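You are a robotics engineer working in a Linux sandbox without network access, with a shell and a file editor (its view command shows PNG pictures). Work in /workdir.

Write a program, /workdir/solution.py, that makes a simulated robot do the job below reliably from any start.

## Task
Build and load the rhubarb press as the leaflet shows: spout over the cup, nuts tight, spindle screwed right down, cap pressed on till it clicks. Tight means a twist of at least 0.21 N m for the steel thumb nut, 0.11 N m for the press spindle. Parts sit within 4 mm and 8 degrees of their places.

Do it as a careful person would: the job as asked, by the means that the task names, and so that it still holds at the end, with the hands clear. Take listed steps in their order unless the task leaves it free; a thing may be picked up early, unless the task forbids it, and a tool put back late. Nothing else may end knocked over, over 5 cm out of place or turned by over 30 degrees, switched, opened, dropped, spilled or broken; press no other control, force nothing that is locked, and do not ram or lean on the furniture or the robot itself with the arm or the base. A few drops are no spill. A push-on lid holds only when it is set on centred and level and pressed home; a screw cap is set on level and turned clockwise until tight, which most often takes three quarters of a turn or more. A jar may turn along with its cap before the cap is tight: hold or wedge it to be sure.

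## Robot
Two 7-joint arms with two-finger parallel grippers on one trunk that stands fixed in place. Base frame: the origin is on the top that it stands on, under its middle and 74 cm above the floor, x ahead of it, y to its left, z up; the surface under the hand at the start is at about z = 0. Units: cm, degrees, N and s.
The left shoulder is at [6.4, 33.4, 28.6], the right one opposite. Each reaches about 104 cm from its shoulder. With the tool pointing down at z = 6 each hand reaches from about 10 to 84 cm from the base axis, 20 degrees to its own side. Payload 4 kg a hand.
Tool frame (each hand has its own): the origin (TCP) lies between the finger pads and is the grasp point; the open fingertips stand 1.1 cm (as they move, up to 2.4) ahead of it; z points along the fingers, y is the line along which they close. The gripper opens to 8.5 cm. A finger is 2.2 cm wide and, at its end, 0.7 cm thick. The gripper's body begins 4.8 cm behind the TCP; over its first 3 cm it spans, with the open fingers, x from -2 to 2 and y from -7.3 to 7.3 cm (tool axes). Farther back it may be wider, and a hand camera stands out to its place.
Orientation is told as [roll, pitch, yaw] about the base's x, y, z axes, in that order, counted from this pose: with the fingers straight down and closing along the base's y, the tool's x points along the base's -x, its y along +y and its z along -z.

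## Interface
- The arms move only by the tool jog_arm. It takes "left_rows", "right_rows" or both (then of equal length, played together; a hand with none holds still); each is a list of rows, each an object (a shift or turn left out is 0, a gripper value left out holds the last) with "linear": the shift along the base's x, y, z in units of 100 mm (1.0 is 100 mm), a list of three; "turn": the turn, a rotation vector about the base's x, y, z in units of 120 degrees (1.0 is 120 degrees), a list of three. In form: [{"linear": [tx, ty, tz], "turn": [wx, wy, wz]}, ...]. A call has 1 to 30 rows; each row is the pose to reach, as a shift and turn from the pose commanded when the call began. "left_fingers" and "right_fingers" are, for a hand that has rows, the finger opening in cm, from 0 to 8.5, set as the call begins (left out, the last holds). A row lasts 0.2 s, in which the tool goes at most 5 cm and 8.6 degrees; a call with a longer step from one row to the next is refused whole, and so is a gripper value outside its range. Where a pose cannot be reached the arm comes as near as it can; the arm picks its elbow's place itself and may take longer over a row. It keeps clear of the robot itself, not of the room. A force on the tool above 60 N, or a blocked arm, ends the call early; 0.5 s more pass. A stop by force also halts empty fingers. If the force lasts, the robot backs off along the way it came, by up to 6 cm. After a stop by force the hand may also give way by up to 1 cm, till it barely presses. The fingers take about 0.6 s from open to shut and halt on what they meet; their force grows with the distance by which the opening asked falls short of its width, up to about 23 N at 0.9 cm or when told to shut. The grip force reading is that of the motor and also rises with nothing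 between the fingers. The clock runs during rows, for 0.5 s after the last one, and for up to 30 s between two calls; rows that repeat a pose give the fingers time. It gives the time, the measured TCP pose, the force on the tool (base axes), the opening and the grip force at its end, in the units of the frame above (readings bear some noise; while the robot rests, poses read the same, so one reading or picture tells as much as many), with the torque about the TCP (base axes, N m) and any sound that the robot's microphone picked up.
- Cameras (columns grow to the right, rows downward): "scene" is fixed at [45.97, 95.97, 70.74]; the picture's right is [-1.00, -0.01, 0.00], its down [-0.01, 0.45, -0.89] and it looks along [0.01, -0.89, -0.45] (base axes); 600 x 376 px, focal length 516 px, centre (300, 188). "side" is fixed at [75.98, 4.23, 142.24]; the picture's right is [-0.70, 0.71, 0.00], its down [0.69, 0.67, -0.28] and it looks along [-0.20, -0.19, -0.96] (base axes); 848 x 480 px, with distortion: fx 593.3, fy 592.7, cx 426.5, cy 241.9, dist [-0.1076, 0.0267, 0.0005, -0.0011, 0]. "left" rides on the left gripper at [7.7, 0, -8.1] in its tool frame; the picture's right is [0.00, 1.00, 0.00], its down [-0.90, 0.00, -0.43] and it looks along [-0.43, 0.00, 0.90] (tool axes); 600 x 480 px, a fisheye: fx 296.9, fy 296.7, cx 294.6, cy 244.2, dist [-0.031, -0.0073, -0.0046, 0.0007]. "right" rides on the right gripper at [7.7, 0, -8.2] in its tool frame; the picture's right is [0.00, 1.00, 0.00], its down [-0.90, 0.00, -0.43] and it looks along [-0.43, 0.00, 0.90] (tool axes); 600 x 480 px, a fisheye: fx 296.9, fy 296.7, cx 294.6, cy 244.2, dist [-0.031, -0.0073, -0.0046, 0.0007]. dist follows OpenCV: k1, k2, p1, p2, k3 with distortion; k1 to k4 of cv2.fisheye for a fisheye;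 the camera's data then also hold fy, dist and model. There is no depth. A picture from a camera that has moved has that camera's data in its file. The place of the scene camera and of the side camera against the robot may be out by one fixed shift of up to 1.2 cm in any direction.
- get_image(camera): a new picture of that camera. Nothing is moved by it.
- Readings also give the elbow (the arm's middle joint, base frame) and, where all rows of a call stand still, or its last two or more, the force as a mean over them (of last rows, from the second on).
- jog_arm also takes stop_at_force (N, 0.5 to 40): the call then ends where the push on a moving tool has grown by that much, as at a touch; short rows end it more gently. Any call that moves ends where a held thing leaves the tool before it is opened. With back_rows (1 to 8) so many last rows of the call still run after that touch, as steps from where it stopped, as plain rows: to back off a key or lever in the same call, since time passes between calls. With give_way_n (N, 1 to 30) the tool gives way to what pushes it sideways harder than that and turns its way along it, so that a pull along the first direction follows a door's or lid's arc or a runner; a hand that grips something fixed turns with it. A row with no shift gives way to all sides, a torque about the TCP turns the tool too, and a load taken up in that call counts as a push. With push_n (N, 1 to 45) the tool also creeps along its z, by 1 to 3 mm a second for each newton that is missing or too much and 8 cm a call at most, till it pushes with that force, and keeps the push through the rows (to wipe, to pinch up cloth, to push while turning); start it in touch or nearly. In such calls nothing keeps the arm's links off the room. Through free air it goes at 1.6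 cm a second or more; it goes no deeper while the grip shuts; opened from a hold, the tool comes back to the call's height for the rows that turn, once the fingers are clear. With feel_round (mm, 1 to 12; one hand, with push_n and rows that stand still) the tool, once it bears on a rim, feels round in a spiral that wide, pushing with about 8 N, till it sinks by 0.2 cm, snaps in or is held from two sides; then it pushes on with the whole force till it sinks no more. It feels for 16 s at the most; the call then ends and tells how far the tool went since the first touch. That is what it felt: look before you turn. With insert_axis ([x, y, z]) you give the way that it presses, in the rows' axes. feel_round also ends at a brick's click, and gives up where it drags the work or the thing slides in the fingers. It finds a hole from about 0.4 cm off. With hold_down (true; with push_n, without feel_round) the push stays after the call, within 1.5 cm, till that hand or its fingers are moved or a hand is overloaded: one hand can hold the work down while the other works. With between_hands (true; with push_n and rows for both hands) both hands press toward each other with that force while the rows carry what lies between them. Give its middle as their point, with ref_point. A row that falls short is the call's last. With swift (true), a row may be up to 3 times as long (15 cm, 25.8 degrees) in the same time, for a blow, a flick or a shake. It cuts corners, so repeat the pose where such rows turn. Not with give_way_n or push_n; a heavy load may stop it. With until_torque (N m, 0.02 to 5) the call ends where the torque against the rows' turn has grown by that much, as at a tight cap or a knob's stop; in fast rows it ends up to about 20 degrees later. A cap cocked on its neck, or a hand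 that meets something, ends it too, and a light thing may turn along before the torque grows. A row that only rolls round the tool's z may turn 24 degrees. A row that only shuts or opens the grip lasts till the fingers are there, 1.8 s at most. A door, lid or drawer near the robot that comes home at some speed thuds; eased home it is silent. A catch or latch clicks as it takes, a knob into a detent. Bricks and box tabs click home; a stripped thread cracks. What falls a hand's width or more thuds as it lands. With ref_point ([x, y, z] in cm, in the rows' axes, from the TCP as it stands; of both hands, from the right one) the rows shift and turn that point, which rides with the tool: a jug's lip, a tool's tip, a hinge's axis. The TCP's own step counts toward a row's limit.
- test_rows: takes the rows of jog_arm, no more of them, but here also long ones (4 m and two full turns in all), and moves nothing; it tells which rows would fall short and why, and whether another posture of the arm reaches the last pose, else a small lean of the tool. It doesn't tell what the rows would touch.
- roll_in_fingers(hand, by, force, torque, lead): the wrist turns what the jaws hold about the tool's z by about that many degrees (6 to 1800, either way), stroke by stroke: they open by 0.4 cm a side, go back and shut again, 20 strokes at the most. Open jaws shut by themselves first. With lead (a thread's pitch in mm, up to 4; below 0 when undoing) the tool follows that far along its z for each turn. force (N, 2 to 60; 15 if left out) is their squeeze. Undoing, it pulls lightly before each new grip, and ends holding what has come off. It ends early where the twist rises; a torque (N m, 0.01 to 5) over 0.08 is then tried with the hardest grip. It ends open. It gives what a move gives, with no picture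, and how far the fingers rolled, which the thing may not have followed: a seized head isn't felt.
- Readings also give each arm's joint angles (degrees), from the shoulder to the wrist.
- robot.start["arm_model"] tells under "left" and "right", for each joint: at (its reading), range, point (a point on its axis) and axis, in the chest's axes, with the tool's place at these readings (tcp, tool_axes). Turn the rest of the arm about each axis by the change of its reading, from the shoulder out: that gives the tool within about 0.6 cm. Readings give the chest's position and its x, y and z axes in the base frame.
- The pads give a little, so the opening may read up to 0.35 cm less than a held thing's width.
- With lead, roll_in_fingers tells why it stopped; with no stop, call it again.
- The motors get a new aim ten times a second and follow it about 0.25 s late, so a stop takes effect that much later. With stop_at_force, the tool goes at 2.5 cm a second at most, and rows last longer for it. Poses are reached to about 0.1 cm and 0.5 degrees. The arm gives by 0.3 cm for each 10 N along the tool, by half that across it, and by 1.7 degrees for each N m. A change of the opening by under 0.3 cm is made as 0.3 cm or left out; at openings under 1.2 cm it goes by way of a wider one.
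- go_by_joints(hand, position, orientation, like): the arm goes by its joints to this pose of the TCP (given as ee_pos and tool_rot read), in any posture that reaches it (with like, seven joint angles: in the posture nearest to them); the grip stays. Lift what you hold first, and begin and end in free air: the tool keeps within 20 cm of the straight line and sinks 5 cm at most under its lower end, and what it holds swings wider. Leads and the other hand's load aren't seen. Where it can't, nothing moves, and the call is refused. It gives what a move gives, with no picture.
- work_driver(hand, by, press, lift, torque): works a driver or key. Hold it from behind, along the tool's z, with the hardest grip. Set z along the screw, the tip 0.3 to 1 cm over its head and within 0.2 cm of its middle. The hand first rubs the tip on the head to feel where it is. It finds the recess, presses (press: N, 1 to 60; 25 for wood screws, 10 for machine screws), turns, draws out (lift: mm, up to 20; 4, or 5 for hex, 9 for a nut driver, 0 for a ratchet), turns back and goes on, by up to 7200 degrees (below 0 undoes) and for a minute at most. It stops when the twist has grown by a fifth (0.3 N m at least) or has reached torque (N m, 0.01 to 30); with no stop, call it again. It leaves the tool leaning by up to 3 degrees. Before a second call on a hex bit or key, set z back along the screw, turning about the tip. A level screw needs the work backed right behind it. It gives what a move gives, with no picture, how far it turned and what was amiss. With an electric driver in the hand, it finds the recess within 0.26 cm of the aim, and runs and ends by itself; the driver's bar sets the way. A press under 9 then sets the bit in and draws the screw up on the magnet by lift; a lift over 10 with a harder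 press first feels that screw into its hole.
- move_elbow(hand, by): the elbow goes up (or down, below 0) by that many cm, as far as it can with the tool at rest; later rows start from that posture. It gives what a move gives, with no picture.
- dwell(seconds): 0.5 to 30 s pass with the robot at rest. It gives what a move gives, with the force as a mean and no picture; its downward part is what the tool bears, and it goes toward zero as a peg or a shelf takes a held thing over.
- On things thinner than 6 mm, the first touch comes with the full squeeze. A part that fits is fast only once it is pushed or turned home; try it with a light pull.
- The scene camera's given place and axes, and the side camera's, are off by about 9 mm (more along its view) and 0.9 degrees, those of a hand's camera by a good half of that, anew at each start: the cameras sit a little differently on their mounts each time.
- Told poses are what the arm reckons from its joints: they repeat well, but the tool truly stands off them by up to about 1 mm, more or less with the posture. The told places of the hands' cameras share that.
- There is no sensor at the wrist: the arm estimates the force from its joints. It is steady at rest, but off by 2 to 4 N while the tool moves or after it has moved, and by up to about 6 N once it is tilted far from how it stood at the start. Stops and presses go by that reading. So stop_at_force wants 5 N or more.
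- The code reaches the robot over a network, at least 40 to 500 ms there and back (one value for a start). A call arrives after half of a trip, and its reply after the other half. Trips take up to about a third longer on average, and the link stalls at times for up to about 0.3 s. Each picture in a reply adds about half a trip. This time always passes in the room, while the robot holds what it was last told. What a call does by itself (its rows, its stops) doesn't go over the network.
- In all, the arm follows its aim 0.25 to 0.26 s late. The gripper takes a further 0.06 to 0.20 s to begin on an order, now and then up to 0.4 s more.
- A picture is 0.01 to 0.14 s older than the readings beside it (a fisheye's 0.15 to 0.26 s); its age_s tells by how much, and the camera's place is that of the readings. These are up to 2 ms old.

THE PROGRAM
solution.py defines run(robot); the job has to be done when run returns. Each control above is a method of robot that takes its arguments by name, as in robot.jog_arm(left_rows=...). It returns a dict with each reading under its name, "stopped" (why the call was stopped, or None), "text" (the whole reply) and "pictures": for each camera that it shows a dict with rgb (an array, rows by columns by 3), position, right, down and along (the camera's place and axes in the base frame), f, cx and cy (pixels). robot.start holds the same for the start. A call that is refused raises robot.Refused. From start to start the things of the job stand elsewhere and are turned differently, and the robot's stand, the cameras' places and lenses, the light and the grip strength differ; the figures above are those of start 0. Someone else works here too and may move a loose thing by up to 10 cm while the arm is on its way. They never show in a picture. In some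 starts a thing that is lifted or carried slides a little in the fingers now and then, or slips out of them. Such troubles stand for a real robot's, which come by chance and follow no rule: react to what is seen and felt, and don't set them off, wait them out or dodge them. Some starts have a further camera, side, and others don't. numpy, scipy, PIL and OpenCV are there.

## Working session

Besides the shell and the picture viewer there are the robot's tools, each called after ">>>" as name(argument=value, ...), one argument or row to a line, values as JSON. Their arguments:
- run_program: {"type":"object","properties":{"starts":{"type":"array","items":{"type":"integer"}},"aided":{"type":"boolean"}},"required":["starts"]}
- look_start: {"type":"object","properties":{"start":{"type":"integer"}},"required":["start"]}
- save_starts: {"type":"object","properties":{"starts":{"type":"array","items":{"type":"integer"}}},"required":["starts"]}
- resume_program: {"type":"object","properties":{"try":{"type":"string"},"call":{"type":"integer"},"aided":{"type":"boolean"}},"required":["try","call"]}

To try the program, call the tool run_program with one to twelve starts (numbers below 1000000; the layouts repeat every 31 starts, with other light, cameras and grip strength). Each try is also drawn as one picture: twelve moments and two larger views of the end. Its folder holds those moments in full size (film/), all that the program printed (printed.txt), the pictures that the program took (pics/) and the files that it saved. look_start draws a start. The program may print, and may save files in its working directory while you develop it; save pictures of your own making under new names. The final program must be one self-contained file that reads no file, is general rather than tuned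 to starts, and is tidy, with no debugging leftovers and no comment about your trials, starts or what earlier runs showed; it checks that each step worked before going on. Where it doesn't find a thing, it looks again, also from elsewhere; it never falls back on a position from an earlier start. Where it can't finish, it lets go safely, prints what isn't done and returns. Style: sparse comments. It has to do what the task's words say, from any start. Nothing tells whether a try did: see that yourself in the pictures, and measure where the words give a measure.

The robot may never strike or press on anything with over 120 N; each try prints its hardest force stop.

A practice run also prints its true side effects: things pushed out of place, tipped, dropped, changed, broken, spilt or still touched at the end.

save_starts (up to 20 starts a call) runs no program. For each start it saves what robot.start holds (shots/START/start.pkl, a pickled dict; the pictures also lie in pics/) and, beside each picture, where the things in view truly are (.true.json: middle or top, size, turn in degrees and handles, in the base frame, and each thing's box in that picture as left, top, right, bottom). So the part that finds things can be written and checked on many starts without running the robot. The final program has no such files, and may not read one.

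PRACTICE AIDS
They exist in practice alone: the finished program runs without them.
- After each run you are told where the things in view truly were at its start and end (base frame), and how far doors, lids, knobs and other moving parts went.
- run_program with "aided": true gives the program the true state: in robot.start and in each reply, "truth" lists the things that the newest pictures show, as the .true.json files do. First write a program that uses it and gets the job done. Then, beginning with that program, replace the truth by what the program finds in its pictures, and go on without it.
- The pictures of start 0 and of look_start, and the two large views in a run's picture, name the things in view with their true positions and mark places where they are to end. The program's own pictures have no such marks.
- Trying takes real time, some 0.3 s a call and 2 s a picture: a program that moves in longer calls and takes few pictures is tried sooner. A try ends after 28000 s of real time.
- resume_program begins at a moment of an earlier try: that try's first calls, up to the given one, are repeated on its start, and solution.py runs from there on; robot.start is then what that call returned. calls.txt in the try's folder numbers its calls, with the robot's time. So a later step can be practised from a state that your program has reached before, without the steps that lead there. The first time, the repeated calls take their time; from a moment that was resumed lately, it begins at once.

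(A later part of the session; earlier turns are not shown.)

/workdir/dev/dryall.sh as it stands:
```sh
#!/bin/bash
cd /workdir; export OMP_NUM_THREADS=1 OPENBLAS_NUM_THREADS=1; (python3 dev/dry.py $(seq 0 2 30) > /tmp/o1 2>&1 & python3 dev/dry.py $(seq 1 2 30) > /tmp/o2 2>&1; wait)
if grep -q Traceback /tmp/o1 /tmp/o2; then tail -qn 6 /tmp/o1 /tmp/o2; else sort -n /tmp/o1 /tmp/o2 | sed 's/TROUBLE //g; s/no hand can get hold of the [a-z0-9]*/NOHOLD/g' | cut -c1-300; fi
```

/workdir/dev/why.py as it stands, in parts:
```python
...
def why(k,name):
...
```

```bash
cd /workdir && cat src/k_move.py
```

```text
# ---------------------------------------------------------------- taking and setting down

class Place:
    """Where a thing is to rest, on the base or on the bench, and how it is to be brought there.

    It is carried in at rise and aimed from near, let go from drop, and gripped with a pitch of
    plumb at the most; the wrist is to have room to roll."""

    def __init__(self, rest, turns, on_base=True, drop=0.0, rise=HOVER, near=1.5, plumb=90, snug=False, roll=0):
        self.rest, self.turns, self.on_base = rest, turns, on_base
        self.drop, self.rise, self.near, self.plumb, self.snug, self.roll = drop, rise, near, plumb, snug, roll

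    def poses(self, world):
        """Poses to let go at."""
        pose = raised(world.poses["base"] @ self.rest if self.on_base else self.rest, self.drop)
        return np.array([frame(pose[:3, 3], rot("z", turn) @ pose[:3, :3]) for turn in self.turns])


class Mover(Scout):
    """Picks things up and brings them to their places."""

    def rate(self, hand, name, poses, place):
        """Grips for a thing, and for each of its poses and each grip a posture and the cost of going on to a place."""
        kind, lying = kind_of(name), lean_of(poses[0]) > 45
        grips, pitches = grips_for(kind, lying)
        grips, pitches = grips[pitches <= place.plumb], pitches[pitches <= place.plumb]
        onward = rate_grips(hand, name, place.poses(self.world), grips, place.rise, parting(kind))[1].min(0)
        q, cost = rate_grips(hand, name, poses, grips, HOVER, HOLDS[kind][5])
        return grips, q, cost + onward + 0.8 * (np.abs(pitches - 40) if lying else pitches)

    def plan(self, hand, name, place):
        """Ways to take a thing that let it be set at a place, as (cost, posture, tool pose), the best first."""
        pose = self.world.poses[name]
        poses = turned(pose, [0] if lean_of(pose) > 45 else HOLDS[kind_of(name)][0])
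        grips, q, cost = self.rate(hand, name, poses, place)
        cost += 0.08 * np.abs(q - hand.joints).max(2)
        best = [np.unravel_index(i, cost.shape) for i in np.argsort(cost, axis=None)[:6]]
        return [(cost[i, j], q[i, j], poses[i] @ grips[j]) for i, j in best if np.isfinite(cost[i, j])]

    def take(self, name, ways):
        """Grips a thing in the first of these ways that it can reach, and lifts it."""
        world, hand, kind = self.world, self.hand, kind_of(name)
        width, wide = HOLDS[kind][4:]
        hand.fingers(wide)
        tool = next((tool for _, q, tool in ways if hand.travel(q, raised(tool, HOVER))), None)
        if tool is None:
            raise Trouble(f"no way leads to the {name}")
        grip = inv(world.poses[name]) @ tool
        self.review(name, hand.look())
        tool = world.poses[name] @ grip
        hand.shift(raised(tool, HOVER))
        if hand.slide(tool, stop_at_force=9):
            raise Trouble(f"the fingers met something on the way down to the {name}")
        hand.fingers(0)
        note("gripped", name, hand.gap, hand.force)
        if not width - min(0.6 * width, 0.4) < hand.gap < width + 0.6:
            hand.fingers(wide)
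            raise Trouble(f"the fingers got no proper hold of the {name}")
        hand.load, hand.seat, hand.held, hand.fumbles = name, inv(hand.pose) @ world.poses.pop(name), hand.gap, 0
        self.see_load(hand.look(), resting=True)
        hand.slide(raised(hand.aim, HOVER))

    def review(self, name, view):
        """Makes sure that a thing, and those around it, still stand where they were."""
        world = self.world
        before = dict(world.poses)
        around = [other for other, pose in before.items() if other not in (name, "leaflet", *world.built) and apart(pose, view.tool) < 16]
        doubtful = [] if self.check(name, [view]) else [name]
        doubtful += [other for other in around if self.check(other, [view]) is False]
        aim = self.hand.aim
        for other in doubtful:
            self.search(other, before[other][:3, 3], [view])
        moved = [other for other in doubtful if apart(world.poses[other], before[other]) > 0.8]
        if moved or self.hand.aim is not aim:
            raise Trouble("not where they were: " + ", ".join(doubtful))

    def see_load(self, view, resting=False):
        """Whether the held thing is seen, and so how it sits in the fingers; once lifted, it may have slid down in them."""
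        hand, seat = self.hand, self.hand.seat
        eye = inv(view.pose) @ view.tool
        fall = frame(axes=rot("y", math.degrees(math.atan2(-view.tool[2, 0], -view.tool[2, 2]))))

        def fit(spread, guess=None):
            sight = Sight(view, SHAPES[kind_of(hand.load)], lambda x: eye @ fall @ twist(x) @ inv(fall) @ seat, self.world.hidden)
            return Fit([sight], spread, (5, 3, 2, 1.5), guess)

        def likeliest(spread, across, down, pivots):
            fits = [fit(spread, [x, 0, z, 0, pivot, 0]) for x in across for z in down for pivot in pivots]
            return max(fits, key=lambda f: f.support - 0.04 * np.linalg.norm(f.x[:3]) - 0.2 * abs(f.x[4]))

        if resting:
            best = likeliest([0.2, 0.1, 0.03, 0.003, 0.003, 0.02 * (len(LOOKS[kind_of(hand.load)][0]) > 1)], (0, -0.15, 0.15, -0.3, 0.3), [0], [0])
            note("seat", hand.load, best.support, best.x, dev=(view, best))
        else:
            best = likeliest([0.02, 0.05, 0.3, 0.004, 0.005, 0.004], [0], (0, -0.25, 0.25, 0.5, 0.75, 1), [0])
            free = likeliest([0.3, 0.05, 0.3, 0.01, 0.05, 0.01], (0, -0.3, 0.3), (best.x[2],), (0, -0.12, 0.12))
            note("load", hand.load, best.support, best.x[2], free.support, free.support > 1.3 * best.support and free.x, dev=(view, best))
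            best = free if free.support > 1.3 * best.support else best
        if best.support > 0.25:
            hand.seat = fall @ twist(best.x) @ inv(fall) @ seat
        return best.support > 0.25

    def see_base(self, view, or_else=None):
        """Pose of the base as this very posture of the arm reckons it."""
        world, hand = self.world, self.hand
        pose = world.poses["base"]
        load = [] if hand.load is None else [(SHAPES[kind_of(hand.load)], view.tool @ hand.seat)]
        sight = Sight(view, SHAPES["base"], lambda x: inv(view.pose) @ pose @ twist(x), functools.partial(world.hidden, skip=["base"], also=load))
        fit = Fit([sight], [0.5, 0.5, 0.03, 0.0005, 0.0005, 0.05], (8, 5, 3, 2, 1.5))
        note("anchor", fit.support, sight.share, fit.x, dev=(view, fit))
        if or_else is not None and (fit.support < 0.55 or sight.share < 0.15):
            return or_else
        if fit.support < 0.4:
            self.astray["base"] = pose
            raise Trouble("the base is not where it was")
        seen = pose @ twist(fit.x)
        world.put("base", flat(*seen[:2, 3], 0, yaw_of(seen)))
        return seen

    def bring(self, place):
        """Holds the load just over its place; gives the pose that it is to be let go at."""
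        world, hand, name = self.world, self.hand, self.hand.load
        poses, grip = place.poses(world), inv(hand.seat)
        q, cost = (v[:, 0] for v in rate_grips(hand, name, poses, grip[None], place.rise, parting(kind_of(name))))
        cost += 0.08 * np.abs(q - hand.joints).max(1) + hand.arm.cramped(q, place.roll)
        i = next((i for i in np.argsort(cost)[:5] if np.isfinite(cost[i]) and hand.travel(q[i], raised(poses[i] @ grip, place.rise))), None)
        if i is None:
            raise Trouble(f"no way leads to the {name}'s place")
        if not place.on_base:
            self.see_load(hand.look())
            return poses[i]
        relative = inv(world.poses["base"]) @ poses[i]

        def sighted(or_else=None):
            view = hand.look()
            if not self.see_load(view):
                raise Trouble(f"the {name} is not seen in the fingers")
            return self.see_base(view, or_else)

        base = sighted()
        over = raised(base @ relative @ inv(hand.seat), place.near)
        hand.shift(raised(over, hand.aim[2, 3] - over[2, 3]))
        if over[2, 3] < hand.aim[2, 3] - 4 and hand.slide(raised(over, 3)) or hand.slide(over, stop_at_force=10):
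            raise Trouble(f"the {name} met something on its way down")
        pose = sighted(base) @ relative
        hand.shift(raised(pose @ inv(hand.seat), place.near))
        return pose

    def height(self, pose):
        return (self.hand.pose @ self.hand.seat)[2, 3] - pose[2, 3]

    def lower(self, pose):
        """Lowers the load till it bears on something; tells how high over the pose it then is."""
        hand, above = self.hand, self.height(pose)
        if above <= 0.8 or not hand.slide(raised(hand.aim, 0.6 - above), 0.25, stop_at_force=8):
            hand.slide(raised(hand.aim, -min(above, 0.6) - 0.45), 0.1, stop_at_force=5)
        note("lowered", self.height(pose), hand.force)
        return self.height(pose)

    def settle(self, pose, place):
        """Brings the load home from just over its place, feeling about for a snug fit."""
        hand = self.hand
        for wiggle in (0, 7, -14, 0) if place.snug else ():
            if self.lower(pose) < 0.4:
                return
            if wiggle and len(place.turns) == 4:
                hand.turn_about(pose[:3, 3], wiggle, 5)
            else:
                hand.press(8, feel_round=3)
        if self.lower(pose) > 0.4:
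            raise Trouble(f"the {hand.load} stands {self.height(pose):.1f} cm too high")

    def release(self, pose, rise=HOVER):
        """Lets the load go, to rest at a pose, and draws back."""
        hand, name = self.hand, self.hand.load
        hand.load = None
        hand.fingers(parting(kind_of(name)))
        self.world.poses[name] = pose
        hand.slide(raised(hand.aim, rise))

    def set_down(self, place):
        hand = self.hand
        pose = self.bring(place)
        if place.drop:  # the fingers don't fit into the basket: they stop just over its rim
            tips = apply(hand.aim, finger_shape(round(hand.gap, 2)).cloud)[:, 2].min()
            if hand.slide(raised(hand.aim, RIM_Z + 0.25 - tips), 0.25, stop_at_force=6):
                raise Trouble(f"the {hand.load} met the basket")
        elif place.on_base:
            self.settle(pose, place)
        else:
            self.lower(pose)
        self.release(raised(pose, -place.drop))

    def stages(self, name, place=None):
        """Free places on the bench, from which the main hand can take a thing on to a place if one is given."""
        world, reach = self.world, SHAPES[kind_of(name)].reach
        at = self.hand.pose if self.hand.load else world.poses[name]
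        spots = world.free[:, :3]
        room = np.minimum(world.free[:, 3], world.clearance(spots[:, None] + 0.7 * UP, np.zeros(1), sunk=99, most=16))
        cost = 4 * np.maximum(reach + 5 - room, 0) + 0.05 * distances(spots, [at[:3, 3]])[:, 0] + 0.5 * np.maximum(25 - spots[:, 0], 0)
        for hand in (self.main, self.hand):
            cost += np.maximum(np.abs(distances(spots, [hand.arm.shoulder])[:, 0] - 48) - 12, 0)
        cost[room < reach + 1] = np.inf
        for _ in range(6):
            if np.isfinite(cost.min(initial=np.inf)):
                spot = spots[cost.argmin()]
                cost[distances(spots, [spot])[:, 0] < 8] = np.inf
                stage = Place(flat(*spot) @ (LYING if name == "spindle" else np.eye(4)), ROUND, on_base=False)
                if place is not None:
                    onward = self.rate(self.main, name, stage.poses(world), place)[2].min(1)
                    stage.turns = np.array(ROUND)[onward < min(onward.min() + 20, 200)]
                if len(stage.turns):
                    yield stage

    def put_aside(self, onward=None):
        """Sets the load down on a free place of the bench."""
        hand, name = self.hand, self.hand.load
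        for stage in self.stages(name, onward):
            if np.isfinite(rate_grips(hand, name, stage.poses(self.world), inv(hand.seat)[None], HOVER, parting(kind_of(name)))[1]).any():
                return self.set_down(stage)
        raise Trouble(f"there is no room to put the {name} down")

    def fetch(self, name, place):
        """Gets a thing into the main hand so that it can go to its place, by way of the bench if need be."""
        world, main = self.world, self.main
        if self.hand.load is not None:
            self.put_aside(place)
        self.use(main)
        ways = self.plan(main, name, place)
        note("ways", name, [(round(w[0]), round(lean_of(w[2] @ frame(axes=DOWN)))) for w in ways[:3]])
        if ways:
            return self.take(name, ways)
        for hand in sorted(self.hands, key=lambda hand: hand is not main):
            self.use(hand)
            if not hand.calibrated and not self.calibrate(self.look_round(world.poses["base"][:3, 3], 3)):
                raise Trouble(f"the {hand.side} camera does not see the base")
            for stage in self.stages(name, place):
                ways = self.plan(hand, name, stage)
                if ways:
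                    note("stage", hand.side, stage.rest[:2, 3], ways[0][0])
                    self.take(name, ways)
                    self.set_down(stage)
                    self.use(main)
                    return self.take(name, self.plan(main, name, place))
        raise Trouble(f"no hand can get hold of the {name}")
```

```bash
cd /workdir && cat src/l_job.py dev/z_dev.py dev/full.py dev/surv.py dev/dry.py dev/why.py
```

```text
# ---------------------------------------------------------------- the press

def on_base(x, y, z, turns=ROUND, top=20.5, **options):
    return Place(flat(x, y, z), turns, rise=max(top - z - options.get("drop", 0), 4), **options)


QUARTERS = range(0, 360, 90)

# In the leaflet's order; nuts and spindle are placed where their threads begin.
PLACES = {
    "cup": on_base(0, CUP_Y, 1.0),
    "strainer": on_base(0, CUP_Y, 2.8, near=3.0),
    "pan": on_base(0, 0, BED_Z, [0], near=2.0),
    "basket": on_base(0, 0, FLOOR_Z, HOLDS["basket"][0], near=3.0),
    "bag1": on_base(0, 0, FLOOR_Z, QUARTERS, drop=6.0),
    "disc": on_base(0, 0, FLOOR_Z + 1.8, drop=4.3),
    "bag2": on_base(0, 0, FLOOR_Z + 2.7, QUARTERS, drop=3.3),
    "plate": on_base(0, 0, FLOOR_Z + 4.5, near=2.2, snug=True),
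    "beam": on_base(0, 0, SHOULDER_Z, [0, 180], near=3.3, plumb=32, snug=True),
    "nut1": on_base(POST_X, 0, STUD_Z, near=1.0, plumb=0, roll=110),
    "nut2": on_base(-POST_X, 0, STUD_Z, near=1.0, plumb=0, roll=110),
    "spindle": on_base(0, 0, BEAM_Z - 3.1, top=21.5, near=4.0, snug=True),
    "handle": on_base(0, 0, BEAM_Z + 1.4, QUARTERS, top=24.5, near=3.0, plumb=20, snug=True, roll=30),
    "cap": on_base(0, 0, BEAM_Z + 2.7, top=24.5, near=1.8, plumb=20),
}

# How far a part screws down, its lead in mm, and the twist to give it.
THREADS = {"nut": (0.75, 1.25, 0.3), "spindle": (1.0, 1.75, 0.18)}

TRIES = 10


class Job(Mover):
    """The steps of the leaflet."""

    def come_down(self, name, height, gap, roll=0):
        """Hovers upright over a built part; gives the tool pose that has the fingertips at a height over its foot."""
        world, hand = self.world, self.hand
        pose, rise = world.poses[name], max(24.5 - world.poses[name][2, 3] - height, 5)
        tools = np.array([tool_frame(pose[:3, 3] + UP * (height + tip_lead(gap)), yaw) for yaw in ROUND])
        balls = hand_balls(gap)
        room = np.min([world.clearance(carry(tools, balls[:, :3]) + UP * dz, balls[:, 3], [name]) for dz in range(0, 12, 2)], 0)
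        hand.fingers(gap)
        i = hand.visit([raised(tool, rise) for tool in tools], np.where(room > 0.05, 30 * np.maximum(1 - room, 0), np.inf), roll)
        if i is None:
            raise Trouble(f"the hand does not get over the {name}")
        relative = inv(world.poses["base"]) @ tools[i]
        tool = self.see_base(hand.look()) @ relative
        hand.shift(raised(tool, rise))
        return tool

    def inspect(self, name):
        """Whether a look from above finds a part on the press; notes where it lies."""
        hand, pose = self.hand, self.world.poses[name]
        ways = [(tool_frame((0, 0, 0), yaw, pitch), z) for yaw in ROUND for pitch in (0, 15) for z in (33, 37)]
        tools = [shifted(T, np.r_[pose[:2, 3], z] - (T @ hand.camera @ hand.mount)[:3, 3]) for T, z in ways]
        if hand.visit(tools, np.array([z for _, z in ways])) is None:
            raise Trouble(f"no view of the {name} is to be had")
        return self.seen_from_above(name, hand.look())

    def seen_from_above(self, name, view):
        self.see_base(view)
        world, kind, pose = self.world, kind_of(name), self.world.poses[name]
        starts = [shifted(pose, (*d, 0)) for d in ((0, 0), (0.6, 0), (-0.6, 0), (0, 0.6), (0, -0.6))]
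        seen, fit = max((fit_resting(world, name, start, [view], (5, 3, 2, 1.5)) for start in starts), key=lambda f: f[1].support)
        tone, patch = LOOKS[kind][1][0]
        share = 1 if kind == "spindle" else tone_share(world, [view], name, apply(seen, patch), tone)
        note("inspect", name, fit.support, share, (inv(world.poses["base"]) @ seen)[:2, 3], wrap(yaw_of(seen) - yaw_of(pose)), dev=(view, fit))
        if fit.support < 0.3 or share < 0.15:
            return False
        world.poses[name] = seen
        return True

    def place_of(self, name):
        place = copy.copy(PLACES[name])
        if name == "handle":
            place.turns = yaw_of(inv(self.world.poses["base"]) @ self.world.poses["spindle"]) + np.array(QUARTERS)
        return place

    def misfit(self, name):
        """The shift and the turn that would put a part right."""
        pose, goals = self.world.poses[name], self.place_of(name).poses(self.world)
        turn = min((wrap(yaw_of(goal) - yaw_of(pose)) for goal in goals), key=abs)
        return (goals[0] - pose)[:3, 3] * [1, 1, 0], turn if len(goals) <= 4 else 0.0

    def fits(self, name):
        shift, turn = self.misfit(name)
        return np.linalg.norm(shift) < 0.27 and abs(turn) < 5

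    def nudge(self, name):
        """Drags what lies in the basket to its middle with the shut fingertips."""
        world, hand = self.world, self.hand
        (shift, turn), pose = self.misfit(name), world.poses[name]
        tool = self.come_down(name, SHAPES[kind_of(name)].cloud[:, 2].max(), 0.0, 30)
        if hand.slide(raised(tool, 0.5), stop_at_force=10):
            raise Trouble(f"the fingers met something on the way down to the {name}")
        hand.slide(raised(tool, -0.4), 0.1, stop_at_force=5)
        hand.slide(frame(hand.aim[:3, 3] + shift, rot("z", turn) @ hand.aim[:3, :3]), 0.1, push_n=6, insert_axis=[0, 0, -1])
        hand.slide(raised(hand.aim, RIM_Z + 9 - hand.aim[2, 3]))
        world.poses[name] = frame(pose[:3, 3] + shift, rot("z", turn) @ pose[:3, :3])

    def start_nut(self, place):
        """Turns the held nut onto its stud till a light pull no longer lifts it."""
        hand, name = self.hand, self.hand.load
        pose = self.bring(place)
        if abs(self.lower(pose)) > 0.3:
            raise Trouble(f"the {name} does not meet its stud")
        hand.turn_about(pose[:3, 3], -80, 4)
        resting = hand.aim
        if not hand.slide(raised(resting, 0.8), 0.1, stop_at_force=7):
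            raise Trouble(f"the thread of the {name} has not caught")
        hand.slide(resting, 0.1)
        self.release(raised(pose, -0.05), 5)

    def screw(self, name):
        """Screws a part down till it is tight, and a second try turns it no farther."""
        world, hand, kind = self.world, self.hand, kind_of(name)
        travel, lead, torque = THREADS[kind]
        home = PLACES[name].rest[2, 3] - travel
        _, _, _, lowest, width, _ = HOLDS[kind]
        tool = self.come_down(name, lowest + 0.1, width + 0.9, 110)
        if hand.slide(tool, stop_at_force=9):
            raise Trouble(f"the fingers met something on the way down to the {name}")
        for _ in range(10):
            stopped = hand.order("roll_in_fingers", hand=hand.side, by=720, lead=lead, torque=torque) or ""
            rolled = hand.reply["fingers rolled"]
            sunk = min(rolled / 3600 * lead, world.poses[name][2, 3] - home)
            world.poses[name], tool = raised(world.poses[name], -sunk), raised(tool, -sunk)
            hand.aim = hand.pose
            note("rolled", rolled, stopped, world.poses[name][2, 3] - home, hand.pose[2, 3] - tool[2, 3], hand.joints[6])
            hand.slide(frame(tool[:3, 3], hand.aim[:3, :3]))
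            if "torque asked" in stopped and rolled < 45:
                break
        else:
            raise Trouble(f"the {name} does not get tight")
        hand.slide(raised(hand.aim, HOVER))
        if self.measure(name)[2, 3] > home + 0.25:
            raise Trouble(f"the {name} is not right down")

    def measure(self, name):
        """The pose of a part on top of the press, from close views that slant in from three sides."""
        hand, views, yaws = self.hand, [], []
        top = apply(self.world.poses[name], UP * SHAPES[kind_of(name)].cloud[:, 2].max()) - UP
        hand.fingers(8.5)
        for _ in range(3):
            ways = [(yaw, pitch, far) for yaw in ROUND for pitch in (-10, 0) for far in (15, 18) if all(abs(wrap(yaw - y)) >= 60 for y in yaws)]
            i = hand.visit([hand.looking(top, *way) for way in ways], np.array([pitch + 4 * far for _, pitch, far in ways]))
            if i is not None:
                yaws.append(ways[i][0])
                views.append(hand.look())
        if len(views) < 2:
            raise Trouble(f"no close views of the {name} are to be had")
        return self.seen_close(name, views)

    def seen_close(self, name, views):
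        world, fits = self.world, []
        pose, shape = world.poses[name], SHAPES["square" if name == "spindle" else kind_of(name)]
        for dz, turn in itertools.product((0, 0.4, 0.8), range(0, 90, 15) if name == "spindle" else [0]):
            start = pose @ flat(0, 0, dz, turn)
            sights = [Sight(view, shape, lambda x, view=view, i=i, start=start: inv(view.pose) @ shifted(start @ twist(x), x[6 + 3 * i:9 + 3 * i]),
                            functools.partial(world.hidden, skip=[name])) for i, view in enumerate(views)]
            fit = Fit(sights, [0.2, 0.2, 0.5, 0, 0, 0.15 * (name in ("spindle", "handle"))] + [0.04] * 3 * len(views), (6, 4, 3, 2, 1.5))
            fits.append((fit.support, start @ twist(fit.x), fit))
        support, seen, fit = max(fits, key=lambda f: f[0])
        note("measure", name, support, (inv(world.poses["base"]) @ seen)[:3, 3], yaw_of(inv(world.poses["base"]) @ seen), dev=(views[0], fit))
        if support < 0.3:
            raise Trouble(f"the {name} is not seen in its place")
        world.poses[name] = seen
        return seen

    def press_cap(self, place):
        """Sets the held cap on the pin and pushes till it clicks."""
        hand = self.hand
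        pose = self.bring(place)
        hand.sounds = ""
        self.settle(pose, place)
        for force in (16, 22, 32):
            hand.press(force)
            if "snap" in hand.sounds or "click" in hand.sounds:
                return self.release(pose, 5)
        raise Trouble("the cap does not click")

    def put_on(self, name):
        hand, place = self.hand, self.place_of(name)
        if hand.load is None and name not in self.world.poses:
            self.search(name, self.world.poses["base"][:3, 3])
        if hand.load is None or hand is not self.main or hand.fumbles >= 2:
            self.fetch(name, place)
        {"nut": self.start_nut, "cap": self.press_cap}.get(kind_of(name), self.set_down)(place)
        self.world.built.append(name)

    def finish(self, name):
        """Does what is left to do for a part that is on the press, and checks it."""
        world, kind = self.world, kind_of(name)
        if kind in THREADS:
            return self.screw(name)
        if kind in ("handle", "cap"):
            if self.measure(name)[2, 3] > PLACES[name].rest[2, 3] + 0.3 or not self.fits(name):
                world.built.remove(name)
                raise Trouble(f"the {name} does not sit right")
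            return
        for nudges_left in range(3, -1, -1):
            if not self.inspect(name):
                world.built.remove(name)
                self.astray[name] = world.poses.pop(name)
                raise Trouble(f"the {name} is not on the press")
            if self.fits(name):
                return
            if not PLACES[name].drop:
                world.built.remove(name)
                raise Trouble(f"the {name} does not sit right")
            if nudges_left:
                self.nudge(name)
        print(f"the {name} lies a little off the basket's middle")

    def recover(self):
        """Gets the hand clear after some trouble, and looks for whatever has gone astray."""
        world, hand = self.world, self.hand
        if hand.holding():
            hand.fumbles += 1
        elif hand.load is not None:
            self.astray[hand.load], hand.load = hand.pose @ hand.seat, None
        if hand.aim[2, 3] < 27:
            hand.slide(raised(hand.aim, 4), 0.5, stop_at_force=12)
        for name, pose in sorted(self.astray.items(), key=lambda item: item[0] != "base"):
            if name != "base" and apart(pose, self.place_of(name).poses(world)[0]) < 5:
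                world.poses[name] = raised(self.place_of(name).poses(world)[0], -PLACES[name].drop)
                if self.inspect(name):
                    world.built.append(name)
                else:
                    del world.poses[name]
            if name not in world.built:
                self.search(name, pose[:3, 3])
            del self.astray[name]

    def fit(self, name):
        """One step of the leaflet, tried anew where it goes wrong."""
        for attempt in range(TRIES):
            try:
                if attempt:
                    self.recover()
                if name not in self.world.built:
                    self.put_on(name)
                return self.finish(name)
            except (Trouble, self.robot.Refused) as trouble:
                print(f"{name}: {trouble}")
                note("TROUBLE", name, trouble)
        raise Trouble(f"the {name} could not be fitted")

    def withdraw(self):
        """Puts down whatever is still held and takes the hand away."""
        hand = self.hand
        if hand.holding():
            self.put_aside()
        hand.load = None
        hand.park()


def run(robot):
    job, left = Job(robot), list(PLACES)
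    try:
        job.survey()
        while left:
            job.fit(left[0])
            left.pop(0)
    except (Trouble, robot.Refused) as trouble:
        print(trouble)
    try:
        job.withdraw()
    except (Trouble, robot.Refused) as trouble:
        print(trouble)
    print("not done: " + ", ".join(left) if left else "the press is built and loaded")
import pickle, traceback, time, sys, os
np.set_printoptions(precision=2, suppress=True, linewidth=200)
DEV = dict(calls=0, n=0, job=None, log=[], truth={}, t0=time.time())
RESUME = REDO = None
KIND={'press base':'base','juice cup':'cup','juice strainer':'strainer','juice pan':'pan','press basket':'basket','rhubarb pulp bag':'bag','drain disc':'disc','press plate':'plate','press beam':'beam','press handle':'handle','steel thumb nut':'nut','press spindle':'spindle','spindle cap':'cap'}
def fmt(a):
    if isinstance(a,(float,np.floating)): return f'{a:.2f}'
    if isinstance(a,np.ndarray) and a.ndim==0: return fmt(a.item())
    if isinstance(a,np.ndarray) and a.shape==(6,): return str(np.r_[a[:3],np.degrees(a[3:])])
    return str(a)
def note(*a, dev=None):
    tag=''
    if dev is not None:
        view,fit=dev; s=fit.sights[0]; DEV['n']+=1; tag=f"#{DEV['n']}"
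        im=(255*(view.rgb/255)**.7).astype(np.uint8); im=cv2.resize(im,None,fx=2,fy=2,interpolation=cv2.INTER_CUBIC)
        for s in fit.sights:
          if s.view is view and len(s.points):
            for q,m,k in zip(s.pixels(fit.x)*2+.5,s.misses(fit.x),s.contrast):
                cv2.circle(im,(int(round(q[0])),int(round(q[1]))),1,(0,255,255) if abs(m)<.7 and k>.02 else (255,255,0) if k>.02 else (255,0,255),-1)
        cv2.imwrite(f"fit{DEV['n']:03d}.jpg",im[:,:,::-1])
    with open('log.txt','a') as f: print(f"[{DEV['calls']}|p{len(DEV['log'])}]{tag}",*map(fmt,a),file=f)
def state(job):
    w=job.world
    d=dict(world={k:v for k,v in w.__dict__.items() if k not in('fixtures','parked')},parked={k:[s.pose for s in v.solids] for k,v in w.parked.items()},
      hands=[{k:v for k,v in h.__dict__.items() if k not in('robot','world','arm','reply')} for h in job.hands],hand=job.hand.side,
      job={k:v for k,v in job.__dict__.items() if k not in('robot','world','hands','hand','main')},main=job.main.side)
    return copy.deepcopy(d)
def restore(job,d):
    job.world.__dict__.update(d['world']); job.__dict__.update(d['job'])
    job.world.parked={k:Shape([Solid(p,(6,6,6),0.0) for p in v]) for k,v in d['parked'].items()}
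    for h,v in zip(job.hands,d['hands']): h.__dict__.update(v); h.arm.low[1]=-40
    job.main=[h for h in job.hands if h.side==d.get('main',d['hand'])][0]
    job.hand=[h for h in job.hands if h.side==d['hand']][0]
def mark(tag):
    note('MARK',tag,round(time.time()-DEV['t0']),'s')
    d=state(DEV['job']); d['reply']=dict(DEV['job'].hand.reply); d['reply'].pop('pictures',None)
    if d['world']['gaps'] is not None: d['world']['gaps']=np.float16(d['world']['gaps'])
    pickle.dump(d,open(f"state{DEV['calls']}.pkl",'wb'))
class Proxy:
    def __init__(s,robot): s.robot=robot; s.start=robot.start; s.Refused=robot.Refused
    def __getattr__(s,name):
        def call(**k):
            DEV['calls']+=1
            r=getattr(s.robot,name)(**k)
            if name=='get_image':
                j=DEV['job']; h=j.hand
                if 'truth' in r: DEV['truth']=r['truth']
                DEV['log'].append(dict(pic={a:b for a,b in r['pictures'][k['camera']].items()},tool=h.pose,gap=h.gap,mount=h.mount,load=h.load,seat=h.seat,poses=dict(j.world.poses),built=list(j.world.built),truth=r.get('truth'),call=DEV['calls']))
            elif r.get('stopped') or name in('roll_in_fingers',) or 'push_n' in k or any(w in r['text'].lower() for w in('sound','heard','click','thud')):
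                note(name,'->',' | '.join(l for l in r['text'].split('\n') if not l.startswith(('left_','right_','chest','clock','left j','right j'))).replace('; the commanded pose now lies on the row\'s line, as far along as the tool got','').replace('the force on the tool changed by as much as was asked','force'))
            return r
        return call
def begin(robot,resume=None):
    p=Proxy(robot)
    if resume:
        run_,call=resume
        d=pickle.load(open(f'/workdir/runs/{run_}/state{call}.pkl','rb')); d['world']['gaps']=np.float32(d['world']['gaps'])
        p.start=pickle.load(open(f'/workdir/runs/{run_}/start.pkl','rb')); DEV['calls']=call
    pickle.dump(p.start,open('start.pkl','wb')); DEV['t0']=time.time()
    job=DEV['job']=Job(p)
    if resume: restore(job,d); job.hand.reply.update(d['reply'])
    return job
def guarded(f):
    def run(robot):
        try: f(robot)
        except Exception as e:
            tb=traceback.extract_tb(sys.exc_info()[2]); msg=f'EXC {e!r} '+' < '.join(f'{t.name}:{t.lineno}' for t in tb[::-1][:6]); print(msg); note(msg)
        pickle.dump(DEV['log'],open('views.pkl','wb'))
    return run

def truth(job,*kinds):
    job.hand.look(); B=inv(job.world.poses['base'])
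    note('TRUTH',*[f"{KIND.get(t['name'])}{apply(B,t['centre'])} y{wrap(t['yaw']-yaw_of(inv(B))):.0f} t{t['tilt']}" for t in DEV['truth'] if KIND.get(t['name']) in kinds])
@guarded
def run(robot):
    job=begin(robot,RESUME); left=[n for n in PLACES if n not in job.world.built or n==REDO]
    try:
        if not RESUME: job.survey(); mark('survey')
        while left:
            job.fit(left[0]); mark(left.pop(0))
    except (Trouble, robot.Refused) as t: print(t); note('GAVE UP',t)
    job.withdraw()
    print("not done: " + ", ".join(left) if left else "the press is built and loaded")
@guarded
def run(robot):
    job=begin(robot); job.survey(); mark('survey')
exec(open('/workdir/dev/lib.py').read())
LOG=[]
def note(*a,**k):
    if a[0] in('stage','TROUBLE'): LOG.append(' '.join(str(x) for x in a))
class Kin:
    class Refused(Exception): pass
    def __init__(s,k):
        s.start=pickle.load(open(f'/workdir/shots/{k}/start.pkl','rb')); s.r={a:b for a,b in s.start.items() if a.startswith(('left_','right_'))}; s.arms={h:Arm(s.start,h) for h in('left','right')}; s.job=None; s.n=0
    def put(s,h,q,T):
        s.n+=1
        s.r[h+'_joint angles']=list(q); s.r[h+'_ee_pos']=list(T[:3,3]); s.r[h+'_tool_rot']=list(Rotation.from_matrix(T[:3,:3]@DOWN).as_euler('xyz',degrees=True))
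        return dict(s.r,stopped=None,text='heard: snap')
    def go_by_joints(s,hand,position,orientation,like): return s.put(hand,like,frame(position,Rotation.from_euler('xyz',orientation,degrees=True).as_matrix()@DOWN))
    def jog_arm(s,**k):
        h='left' if 'left_rows' in k else 'right'; T0=reading_frame(s.r,h); q=np.array(s.r[h+'_joint angles'])
        for row in k[h+'_rows']:
            T=frame(T0[:3,3]+10*np.array(row.get('linear',[0,0,0])),Rotation.from_rotvec(120*np.array(row['turn']),degrees=True).as_matrix()@T0[:3,:3])
            q2,ok=s.arms[h].refine([q],T[None],rounds=15)
            if ok[0] and s.arms[h].slack(q2[0])>-.6: q=q2[0]; last=T
            else:
                last=s.arms[h].chain(q)[0][0]
                if T[2,3]<33: LOG.append(f'jog short {s.cur} z{T[2,3]:.0f} q{np.round(q2[0])}')
                break
        if h+'_fingers' in k: s.r[h+'_finger_gap']=k[h+'_fingers'] or HOLDS[kind_of(s.cur)][4]
        return s.put(h,q,last)
    def roll_in_fingers(s,**k): s.job.world.poses[s.cur][2,3]=PLACES[s.cur].rest[2,3]-THREADS[kind_of(s.cur)][0]; return dict(s.r,stopped='torque asked',text='',**{'fingers rolled':0})
Hand.look=lambda s:types.SimpleNamespace(pose=s.pose@s.camera,tool=s.pose)
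import types,os
class Dry(Job):
    def review(s,*a): pass
    def see_load(s,*a,**k): return True
    def see_base(s,*a): return s.world.poses['base']
    def calibrate(s,*a): return True
    def lower(s,pose): s.hand.slide(raised(s.hand.aim,-s.height(pose))); return 0
    def start_nut(s,place): pose=s.bring(place); s.lower(pose); s.release(pose,5)
    def seen_from_above(s,name,view): return True
    def seen_close(s,name,views): return s.world.poses[name]
def latest(k):
    for d in sorted(glob.glob('/workdir/runs/0[3-9]*_start*')+glob.glob('/workdir/runs/1*_start*'),reverse=True):
        if int(d.split('start')[1])%31==k and os.path.exists(d+'/log.txt'):
            m=[l for l in open(d+'/log.txt') if 'MARK survey' in l]
            if m: return d,int(m[0][1:].split('|')[0])
def setup(k):
    d,c=latest(k); st=pickle.load(open(f'{d}/state{c}.pkl','rb')); r=Kin(k); r.start=pickle.load(open(d+'/start.pkl','rb')); r.arms={h:Arm(r.start,h) for h in('left','right')}
    job=r.job=Dry(r); W=job.world; W.__dict__.update(st['world']); W.gaps=np.float32(W.gaps)
    W.parked={k:Shape([Solid(p,(6,6,6),0.0) for p in v]) for k,v in st['parked'].items()}
    for h,v in zip(job.hands,st['hands']): h.__dict__.update(v); h.arm.low[1]=r.arms[h.side].low[1]=-40
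    job.hand=job.main=[h for h in job.hands if h.side==st['main']][0]
    r.r={a:b for a,b in st['reply'].items() if a.startswith(('left_','right_'))}; job.hand.reply.update(r.r)
    return job,r
def dry(k):
    LOG.clear(); t=time.time(); job,r=setup(k); W=job.world; B=W.poses['base']
    miss=[n for n in PLACES if n not in W.poses]
    globals()['TRIES']=2
    import io,contextlib
    with contextlib.redirect_stdout(io.StringIO()):
      for name in PLACES:
        r.cur=name
        if name in miss: continue
        n=len(LOG)
        try: job.fit(name)
        except Trouble: job.hand.load=None; W.poses[name]=PLACES[name].poses(W)[0]; W.built.append(name)
        LOG[n:]=[name+':'+l if l.startswith('stage') else l for l in LOG[n:]]
      try: job.withdraw()
      except Trouble as e: LOG.append(str(e))
    print(k,job.main.side[0],f'd{np.linalg.norm(job.main.arm.shoulder[:2]-B[:2,3]):.0f}',f'{time.time()-t:.0f}s',*miss,'|','; '.join(dict.fromkeys(l if 'stage' not in l else l.split(':')[0]+'>'+l.split()[1][0] for l in LOG)),flush=True)
if __name__=='__main__' and sys.argv[0].endswith('dry.py'):
    for k in sys.argv[1:]:
        if latest(int(k)): dry(int(k))
exec(open('/workdir/dev/dry.py').read())
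def upto(k,name):
    job,r=setup(k); W=job.world
    for n in PLACES:
        if n==name: break
        W.poses[n]=raised(PLACES[n].poses(W)[0],-PLACES[n].drop); W.built.append(n)
    r.cur=name; return job
def why(k,name):
    job=upto(k,name); W=job.world; pose=W.poses[name]; kind=kind_of(name); place=job.place_of(name)
    out=f'{k} {name} at {pose[:2,3]} y{yaw_of(pose):.0f} base {W.poses["base"][:2,3]}'
    for h in (job.main,*[h for h in job.hands if h is not job.main]):
        job.use(h)
        ly=lean_of(pose)>45; grips,pit=grips_for(kind,ly); poses=turned(pose,[0] if ly else HOLDS[kind][0])
        c=rate_grips(h,name,poses,grips,HOVER,HOLDS[kind][5])[1].min(0); o=rate_grips(h,name,place.poses(W),grips,place.rise,parting(kind))[1].min(0)
        out+=f'\n   {h.side} take {sorted(set(pit[np.isfinite(c)].tolist()))} place {sorted(set(pit[np.isfinite(o)].tolist()))}'
    job.use(job.main); print(out,'stages',len(list(job.stages(name,place))))
if sys.argv[0].endswith('a.py'):
  for k,n in [(4,'beam'),(5,'beam'),(8,'beam'),(11,'beam'),(15,'beam'),(18,'beam'),(4,'spindle'),(27,'spindle'),(4,'handle'),(24,'bag1'),(24,'plate'),(24,'nut1'),(24,'spindle')]: why(k,n)
```

```bash
cd /workdir && sed -i '1a import warnings; warnings.filterwarnings("ignore")' dev/dry.py && cat dev/fs.py dev/lib.py dev/m.py dev/sub.py dev/log.sh && cat > /tmp/w.py <<'E'
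exec(open('/workdir/dev/why.py').read())
for k in (7,8): why(k,'spindle')
E
python3 /tmp/w.py
```

```text
exec(open('/workdir/dev/lib.py').read())
def load(run):
    s=int(run.split('start')[1])
    if run.startswith('010'):
        V,W,P=calibrated(s); return V,W,P
    V,L=run_views(run); P=true_poses(start_truth(s))
    n=next((i for i,e in enumerate(L) if e['gap']<8),len(L)); V=[v for v in V[:n] if v.pose[2,3]>34]
    e=L[min(n,len(L)-1)]; W=World(); W.poses['base']=e['poses']['base']
    for v in V: v.pose=v.told@e['mount']
    return V,W,P
def evaluate(run,ks=None):
    V,W,P=load(run); base=W.poses['base']
    for k in ks or (len(V),):
        W.poses={'base':base}; ch=Chart(W,V[:k],base[:2,3],62,.3); top=ch.bench()[1]; out=[]
        allowed=ndimage.binary_dilation(top,iterations=10)
        for name in NAMES:
            kind=kind_of(name); good=bad=(0,0); pose=find(W,ch,name,allowed)
            T=[T for n,T in P.items() if kind_of(n)==kind]
            mid=lambda p:apply(p,SHAPES[kind].middle)[:2] if kind=='spindle' else p[:2,3]
            dist=lambda p:min(np.linalg.norm(mid(p)-t[:2,3]) for t in T) if T else 0
            if not(kind=='spindle' and pose is not None and lean_of(pose)<45):
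              for score,c in ch.search(kind,allowed):
                if score>.05 and not crowded(W,name,c):
                    c,fit=fit_resting(W,name,c,ch.views); e=(score*fit.support,fit.support)
                    if kind=='nut' and is_brass(W,ch.views,name,c): continue
                    if (dist(c)<2.5 if T else pose is not None and apart(pose,c)<2): good=max(good,e)
                    else: bad=max(bad,e)
              least=LEAST.get(kind,.2)
              if good[0]<1.35*least or good[1]<.48 or bad[0]>.7*good[0] or bad[0]>least: out.append(f"{name} {good[0]:.2f}/{good[1]:.2f} vs {bad[0]:.2f}/{bad[1]:.2f}")
            if pose is None: out.append('MISSING '+name)
            else:
                W.poses[name]=pose
                if dist(pose)>2.5: out.append(f'WRONG {name} {dist(pose):.0f}')
        print(run,k,'; '.join(out).replace('0.','.'),flush=True)
if __name__=='__main__' and len(sys.argv)>1 and sys.argv[0].endswith('fs.py'):
    for r in sys.argv[1:]: evaluate(r)
import sys,pickle,time,glob,json
sys.path.insert(0,'/workdir/dev')
from pk import *
for _f in sorted(glob.glob('/workdir/src/[a-x]_*.py')): exec(compile(open(_f).read(),_f,'exec'))
np.set_printoptions(precision=2,suppress=True,linewidth=170)

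KIND={'press base':'base','juice cup':'cup','juice strainer':'strainer','juice pan':'pan','press basket':'basket','rhubarb pulp bag':'bag','drain disc':'disc','press plate':'plate','press beam':'beam','press handle':'handle','steel thumb nut':'nut','press spindle':'spindle','spindle cap':'cap','rhubarb press leaflet':'leaflet'}
def true_poses(things):
    out={}
    for t in things:
        k=KIND.get(t['name'])
        if k is None: continue
        c=np.array(t['centre']); R=rot('z',t['yaw'])
        if k=='base': T=frame(c+R@[0,3.5,-9.2],R)
        elif k=='pan': T=frame(c+R@[0,1.35,-1.1],R)
        elif k=='leaflet': T=frame(c+R@[0,-9.65,-13.3],R)
        elif k=='spindle':
            T=frame(c,R); T=T@flat(0,0,-3.85) if t['tilt']<20 else T
        else: T=frame(c-[0,0,t['size'][2]/2],R)
        if k in('bag','nut'): k+='2' if k+'1' in out else '1'
        out[k]=T
    return out
def start_truth(s):
    th={}
    for f in sorted(glob.glob(f'/workdir/shots/{s%31}/pics/*.true.json')):
        for t in json.load(open(f))['things']: th[(t['name'],tuple(t['centre']))]=t
    return list(th.values())
def draw_fit(fit,size=400,maxn=8,out=None,pad=10):
    ims=[]
    for s in fit.sights[:maxn]:
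        if len(s.points)<3: continue
        px=s.pixels(fit.x); c=(px.min(0)+px.max(0))/2; rr=(px.max(0)-px.min(0)).max()/2+pad; sc=size/2/rr
        im=crop((255*(s.view.rgb/255)**.7).astype(np.uint8),c,rr,sc); im=cv2.resize(im,(size,size))
        for q,m,k in zip((px-c+rr)*sc,s.misses(fit.x),s.contrast):
            cv2.circle(im,(int(round(q[0])),int(round(q[1]))),1,(0,255,255) if abs(m)<.7 and k>.02 else (255,255,0) if k>.02 else (255,0,255),-1)
        ims.append(im)
    if out: montage(ims,min(len(ims),1600//size),out)
    return ims
def survey(s,run=None):
    f=sorted(glob.glob(f'/workdir/runs/*_start{s}/survey.pkl'))[-1]
    L=pickle.load(open(f,'rb'))
    return [View(e['pic'],tool=e['tool'],gap=round(e['gap'],2)) for e in L],L
def gam(rgb): return (255*np.clip(rgb/255,0,1)**.7).astype(np.uint8)
def vec(T): return np.r_[T[:3,3],Rotation.from_matrix(T[:3,:3]).as_rotvec(degrees=True)]
def calibrated(s):
    V,L=survey(s); P=true_poses(start_truth(s)); W=World()
    st=pickle.load(open(f'/workdir/shots/{s%31}/start.pkl','rb')); side=L[0]['side']; cam=inv(reading_frame(st,side))@View(st['pictures'][side]).told
    W.poses['base']=Chart(W,V[:1],P['base'][:2,3],22,.4).search('base')[0][1]
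    M,W.poses['base']=calibrate(W,V,cam,np.eye(4))
    for v in V: v.pose=v.told@M
    return V,W,P
def note(*a): print(*a)
class FakeRobot:
    def __init__(s,k): s.start=pickle.load(open(f'/workdir/shots/{k%31}/start.pkl','rb'))
def run_views(run):
    L=pickle.load(open(f'/workdir/runs/{run}/views.pkl','rb'))
    return [View(e['pic'],e['mount'],e['tool'],round(e['gap'],2)) for e in L],L
def world_of(e):
    W=World(); W.poses=dict(e['poses']); W.built=list(e['built']); return W
def zoom(v,p,r,size=400):
    c=v.project(p); rr=r*v.f[0]/np.linalg.norm(p-v.pose[:3,3]); return cv2.resize(crop(gam(v.rgb),c,rr,size/2/rr),(size,size)),(lambda P:(v.project(P)-c+rr)*size/2/rr)
def job_at(run,call):
    import types
    g=globals(); keep=g['note']; exec(open('/workdir/dev/z_dev.py').read(),g); g['note']=lambda *a,**k:print(*map(fmt,a))
    d=pickle.load(open(f'/workdir/runs/{run}/state{call}.pkl','rb')); d['world']['gaps']=np.float32(d['world']['gaps'])
    r=types.SimpleNamespace(start=pickle.load(open(f'/workdir/runs/{run}/start.pkl','rb')),Refused=KeyError)
    job=Job(r); restore(job,d); job.hand.reply.update(d['reply']); return job
def height_map(W,out='/workdir/pics/m1.png'):
    h=(W.gaps<0).sum(2)*GRAIN; im=cv2.applyColorMap(np.uint8(np.clip(h*9,0,255)),cv2.COLORMAP_VIRIDIS); im=cv2.resize(im,None,fx=4,fy=4,interpolation=0)
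    px=lambda p:np.int32((p-W.corner[:2])/GRAIN*4)
    for n,T in W.poses.items(): cv2.polylines(im,[px(footprint(n,T)[:,0])],True,(255,255,255))
    for p in ((6.4,33.4),(6.4,-33.4),(0,0)): cv2.circle(im,tuple(map(int,px(np.array(p)))),25,(0,0,255))
    if getattr(W,'walls',None) is not None:
        g=np.dstack(np.meshgrid(*[np.arange(len(im))/4*GRAIN]*2))+W.corner[:2]; im[(g@W.walls[:,:2].T+W.walls[:,2]).max(-1)>0]//=2
    cv2.imwrite(out,im[::-1]); return im[::-1,:,::-1]
import sys,cv2
sys.path.insert(0,'/workdir/dev')
from pk import *
# m.py run cols box(x0,y0,x1,y1 or -) scale n...
run,cols,box,sc=sys.argv[1],int(sys.argv[2]),sys.argv[3],float(sys.argv[4]); ims=[]
for n in sys.argv[5:]:
    im=cv2.imread(f'/workdir/runs/{run}/fit{int(n):03d}.jpg')[:,:,::-1]
    if box!='-': x0,y0,x1,y1=map(int,box.split(',')); im=im[y0:y1,x0:x1]
    ims.append(cv2.resize(im,None,fx=sc,fy=sc,interpolation=cv2.INTER_AREA))
montage(ims,cols,'/workdir/pics/m1.png',sys.argv[5:])
import glob
def sub(f,a,b):
    f=glob.glob(f'/workdir/src/{f}_*.py')[0] if len(f)==1 else f
    s=open(f).read(); assert a in s,(f,a); open(f,'w').write(s.replace(a,b,1))
def subr(f,a,z,b):
    "replace from marker a up to (not including) marker z"
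    f=glob.glob(f'/workdir/src/{f}_*.py')[0] if len(f)==1 else f
    s=open(f).read(); i=s.index(a); j=len(s) if z is None else s.index(z,i+1); open(f,'w').write(s[:i]+b+s[j:])
#!/bin/bash
# log.sh run [exclude-regex] [from-line]
grep -v -E "${2:-check|anchor|jog_arm -> $}" /workdir/runs/$1/log.txt | sed -E 's/ +/ /g; s/-0\.( |\])/0\1/g; s/([ \[-])0\.([0-9])/\1.\2/g; s/ 0\. / 0 /g;s/ 0\. / 0 /g; s/stopped in row/row/; s/ \((right|left) hand\)//' | tail -n +${3:-1} | cut -c1-${4:-160}
7 spindle at [33.78 -4.8 ] y41 base [ 44.89 -35.45]
   right take [] place [24, 30, 36, 42, 48, 54, 60, 66, 72, 78, 84]
   left take [] place [24, 30, 36, 42, 48, 54, 60, 66, 72, 78, 84] stages 6
8 spindle at [32.88 -4.7 ] y-99 base [ 46.05 -31.43]
   right take [] place [24, 30, 36, 42, 48, 54, 60, 66, 72, 78, 84, 90, 96]
   left take [] place [24, 30, 36, 42, 48, 54, 60, 66, 72, 78, 84, 90, 96] stages 6
```

```bash
cd /workdir && time dev/dryall.sh
```

```text
0 r d38 8s | handle>r
1 r d46 7s | 
2 r d48 8s | nut2>r
3 r d53 7s | 
4 l d41 9s | cap>l
5 r d46 7s | 
6 r d37 7s | 
7 r d39 44s | spindle NOHOLD; handle NOHOLD
8 r d40 44s | beam>r; spindle NOHOLD; handle NOHOLD
9 r d51 6s | 
10 r d46 7s | 
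11 r d43 6s | 
12 r d31 44s | nut2>r; spindle NOHOLD; handle NOHOLD
13 r d46 6s | 
14 l d41 6s | 
15 r d41 6s | 
16 r d46 40s | spindle NOHOLD; handle NOHOLD
24 r d21 7s | nut1>r; nut2>r
real	2m59.207s
user	4m27.284s
sys	0m0.609s
```

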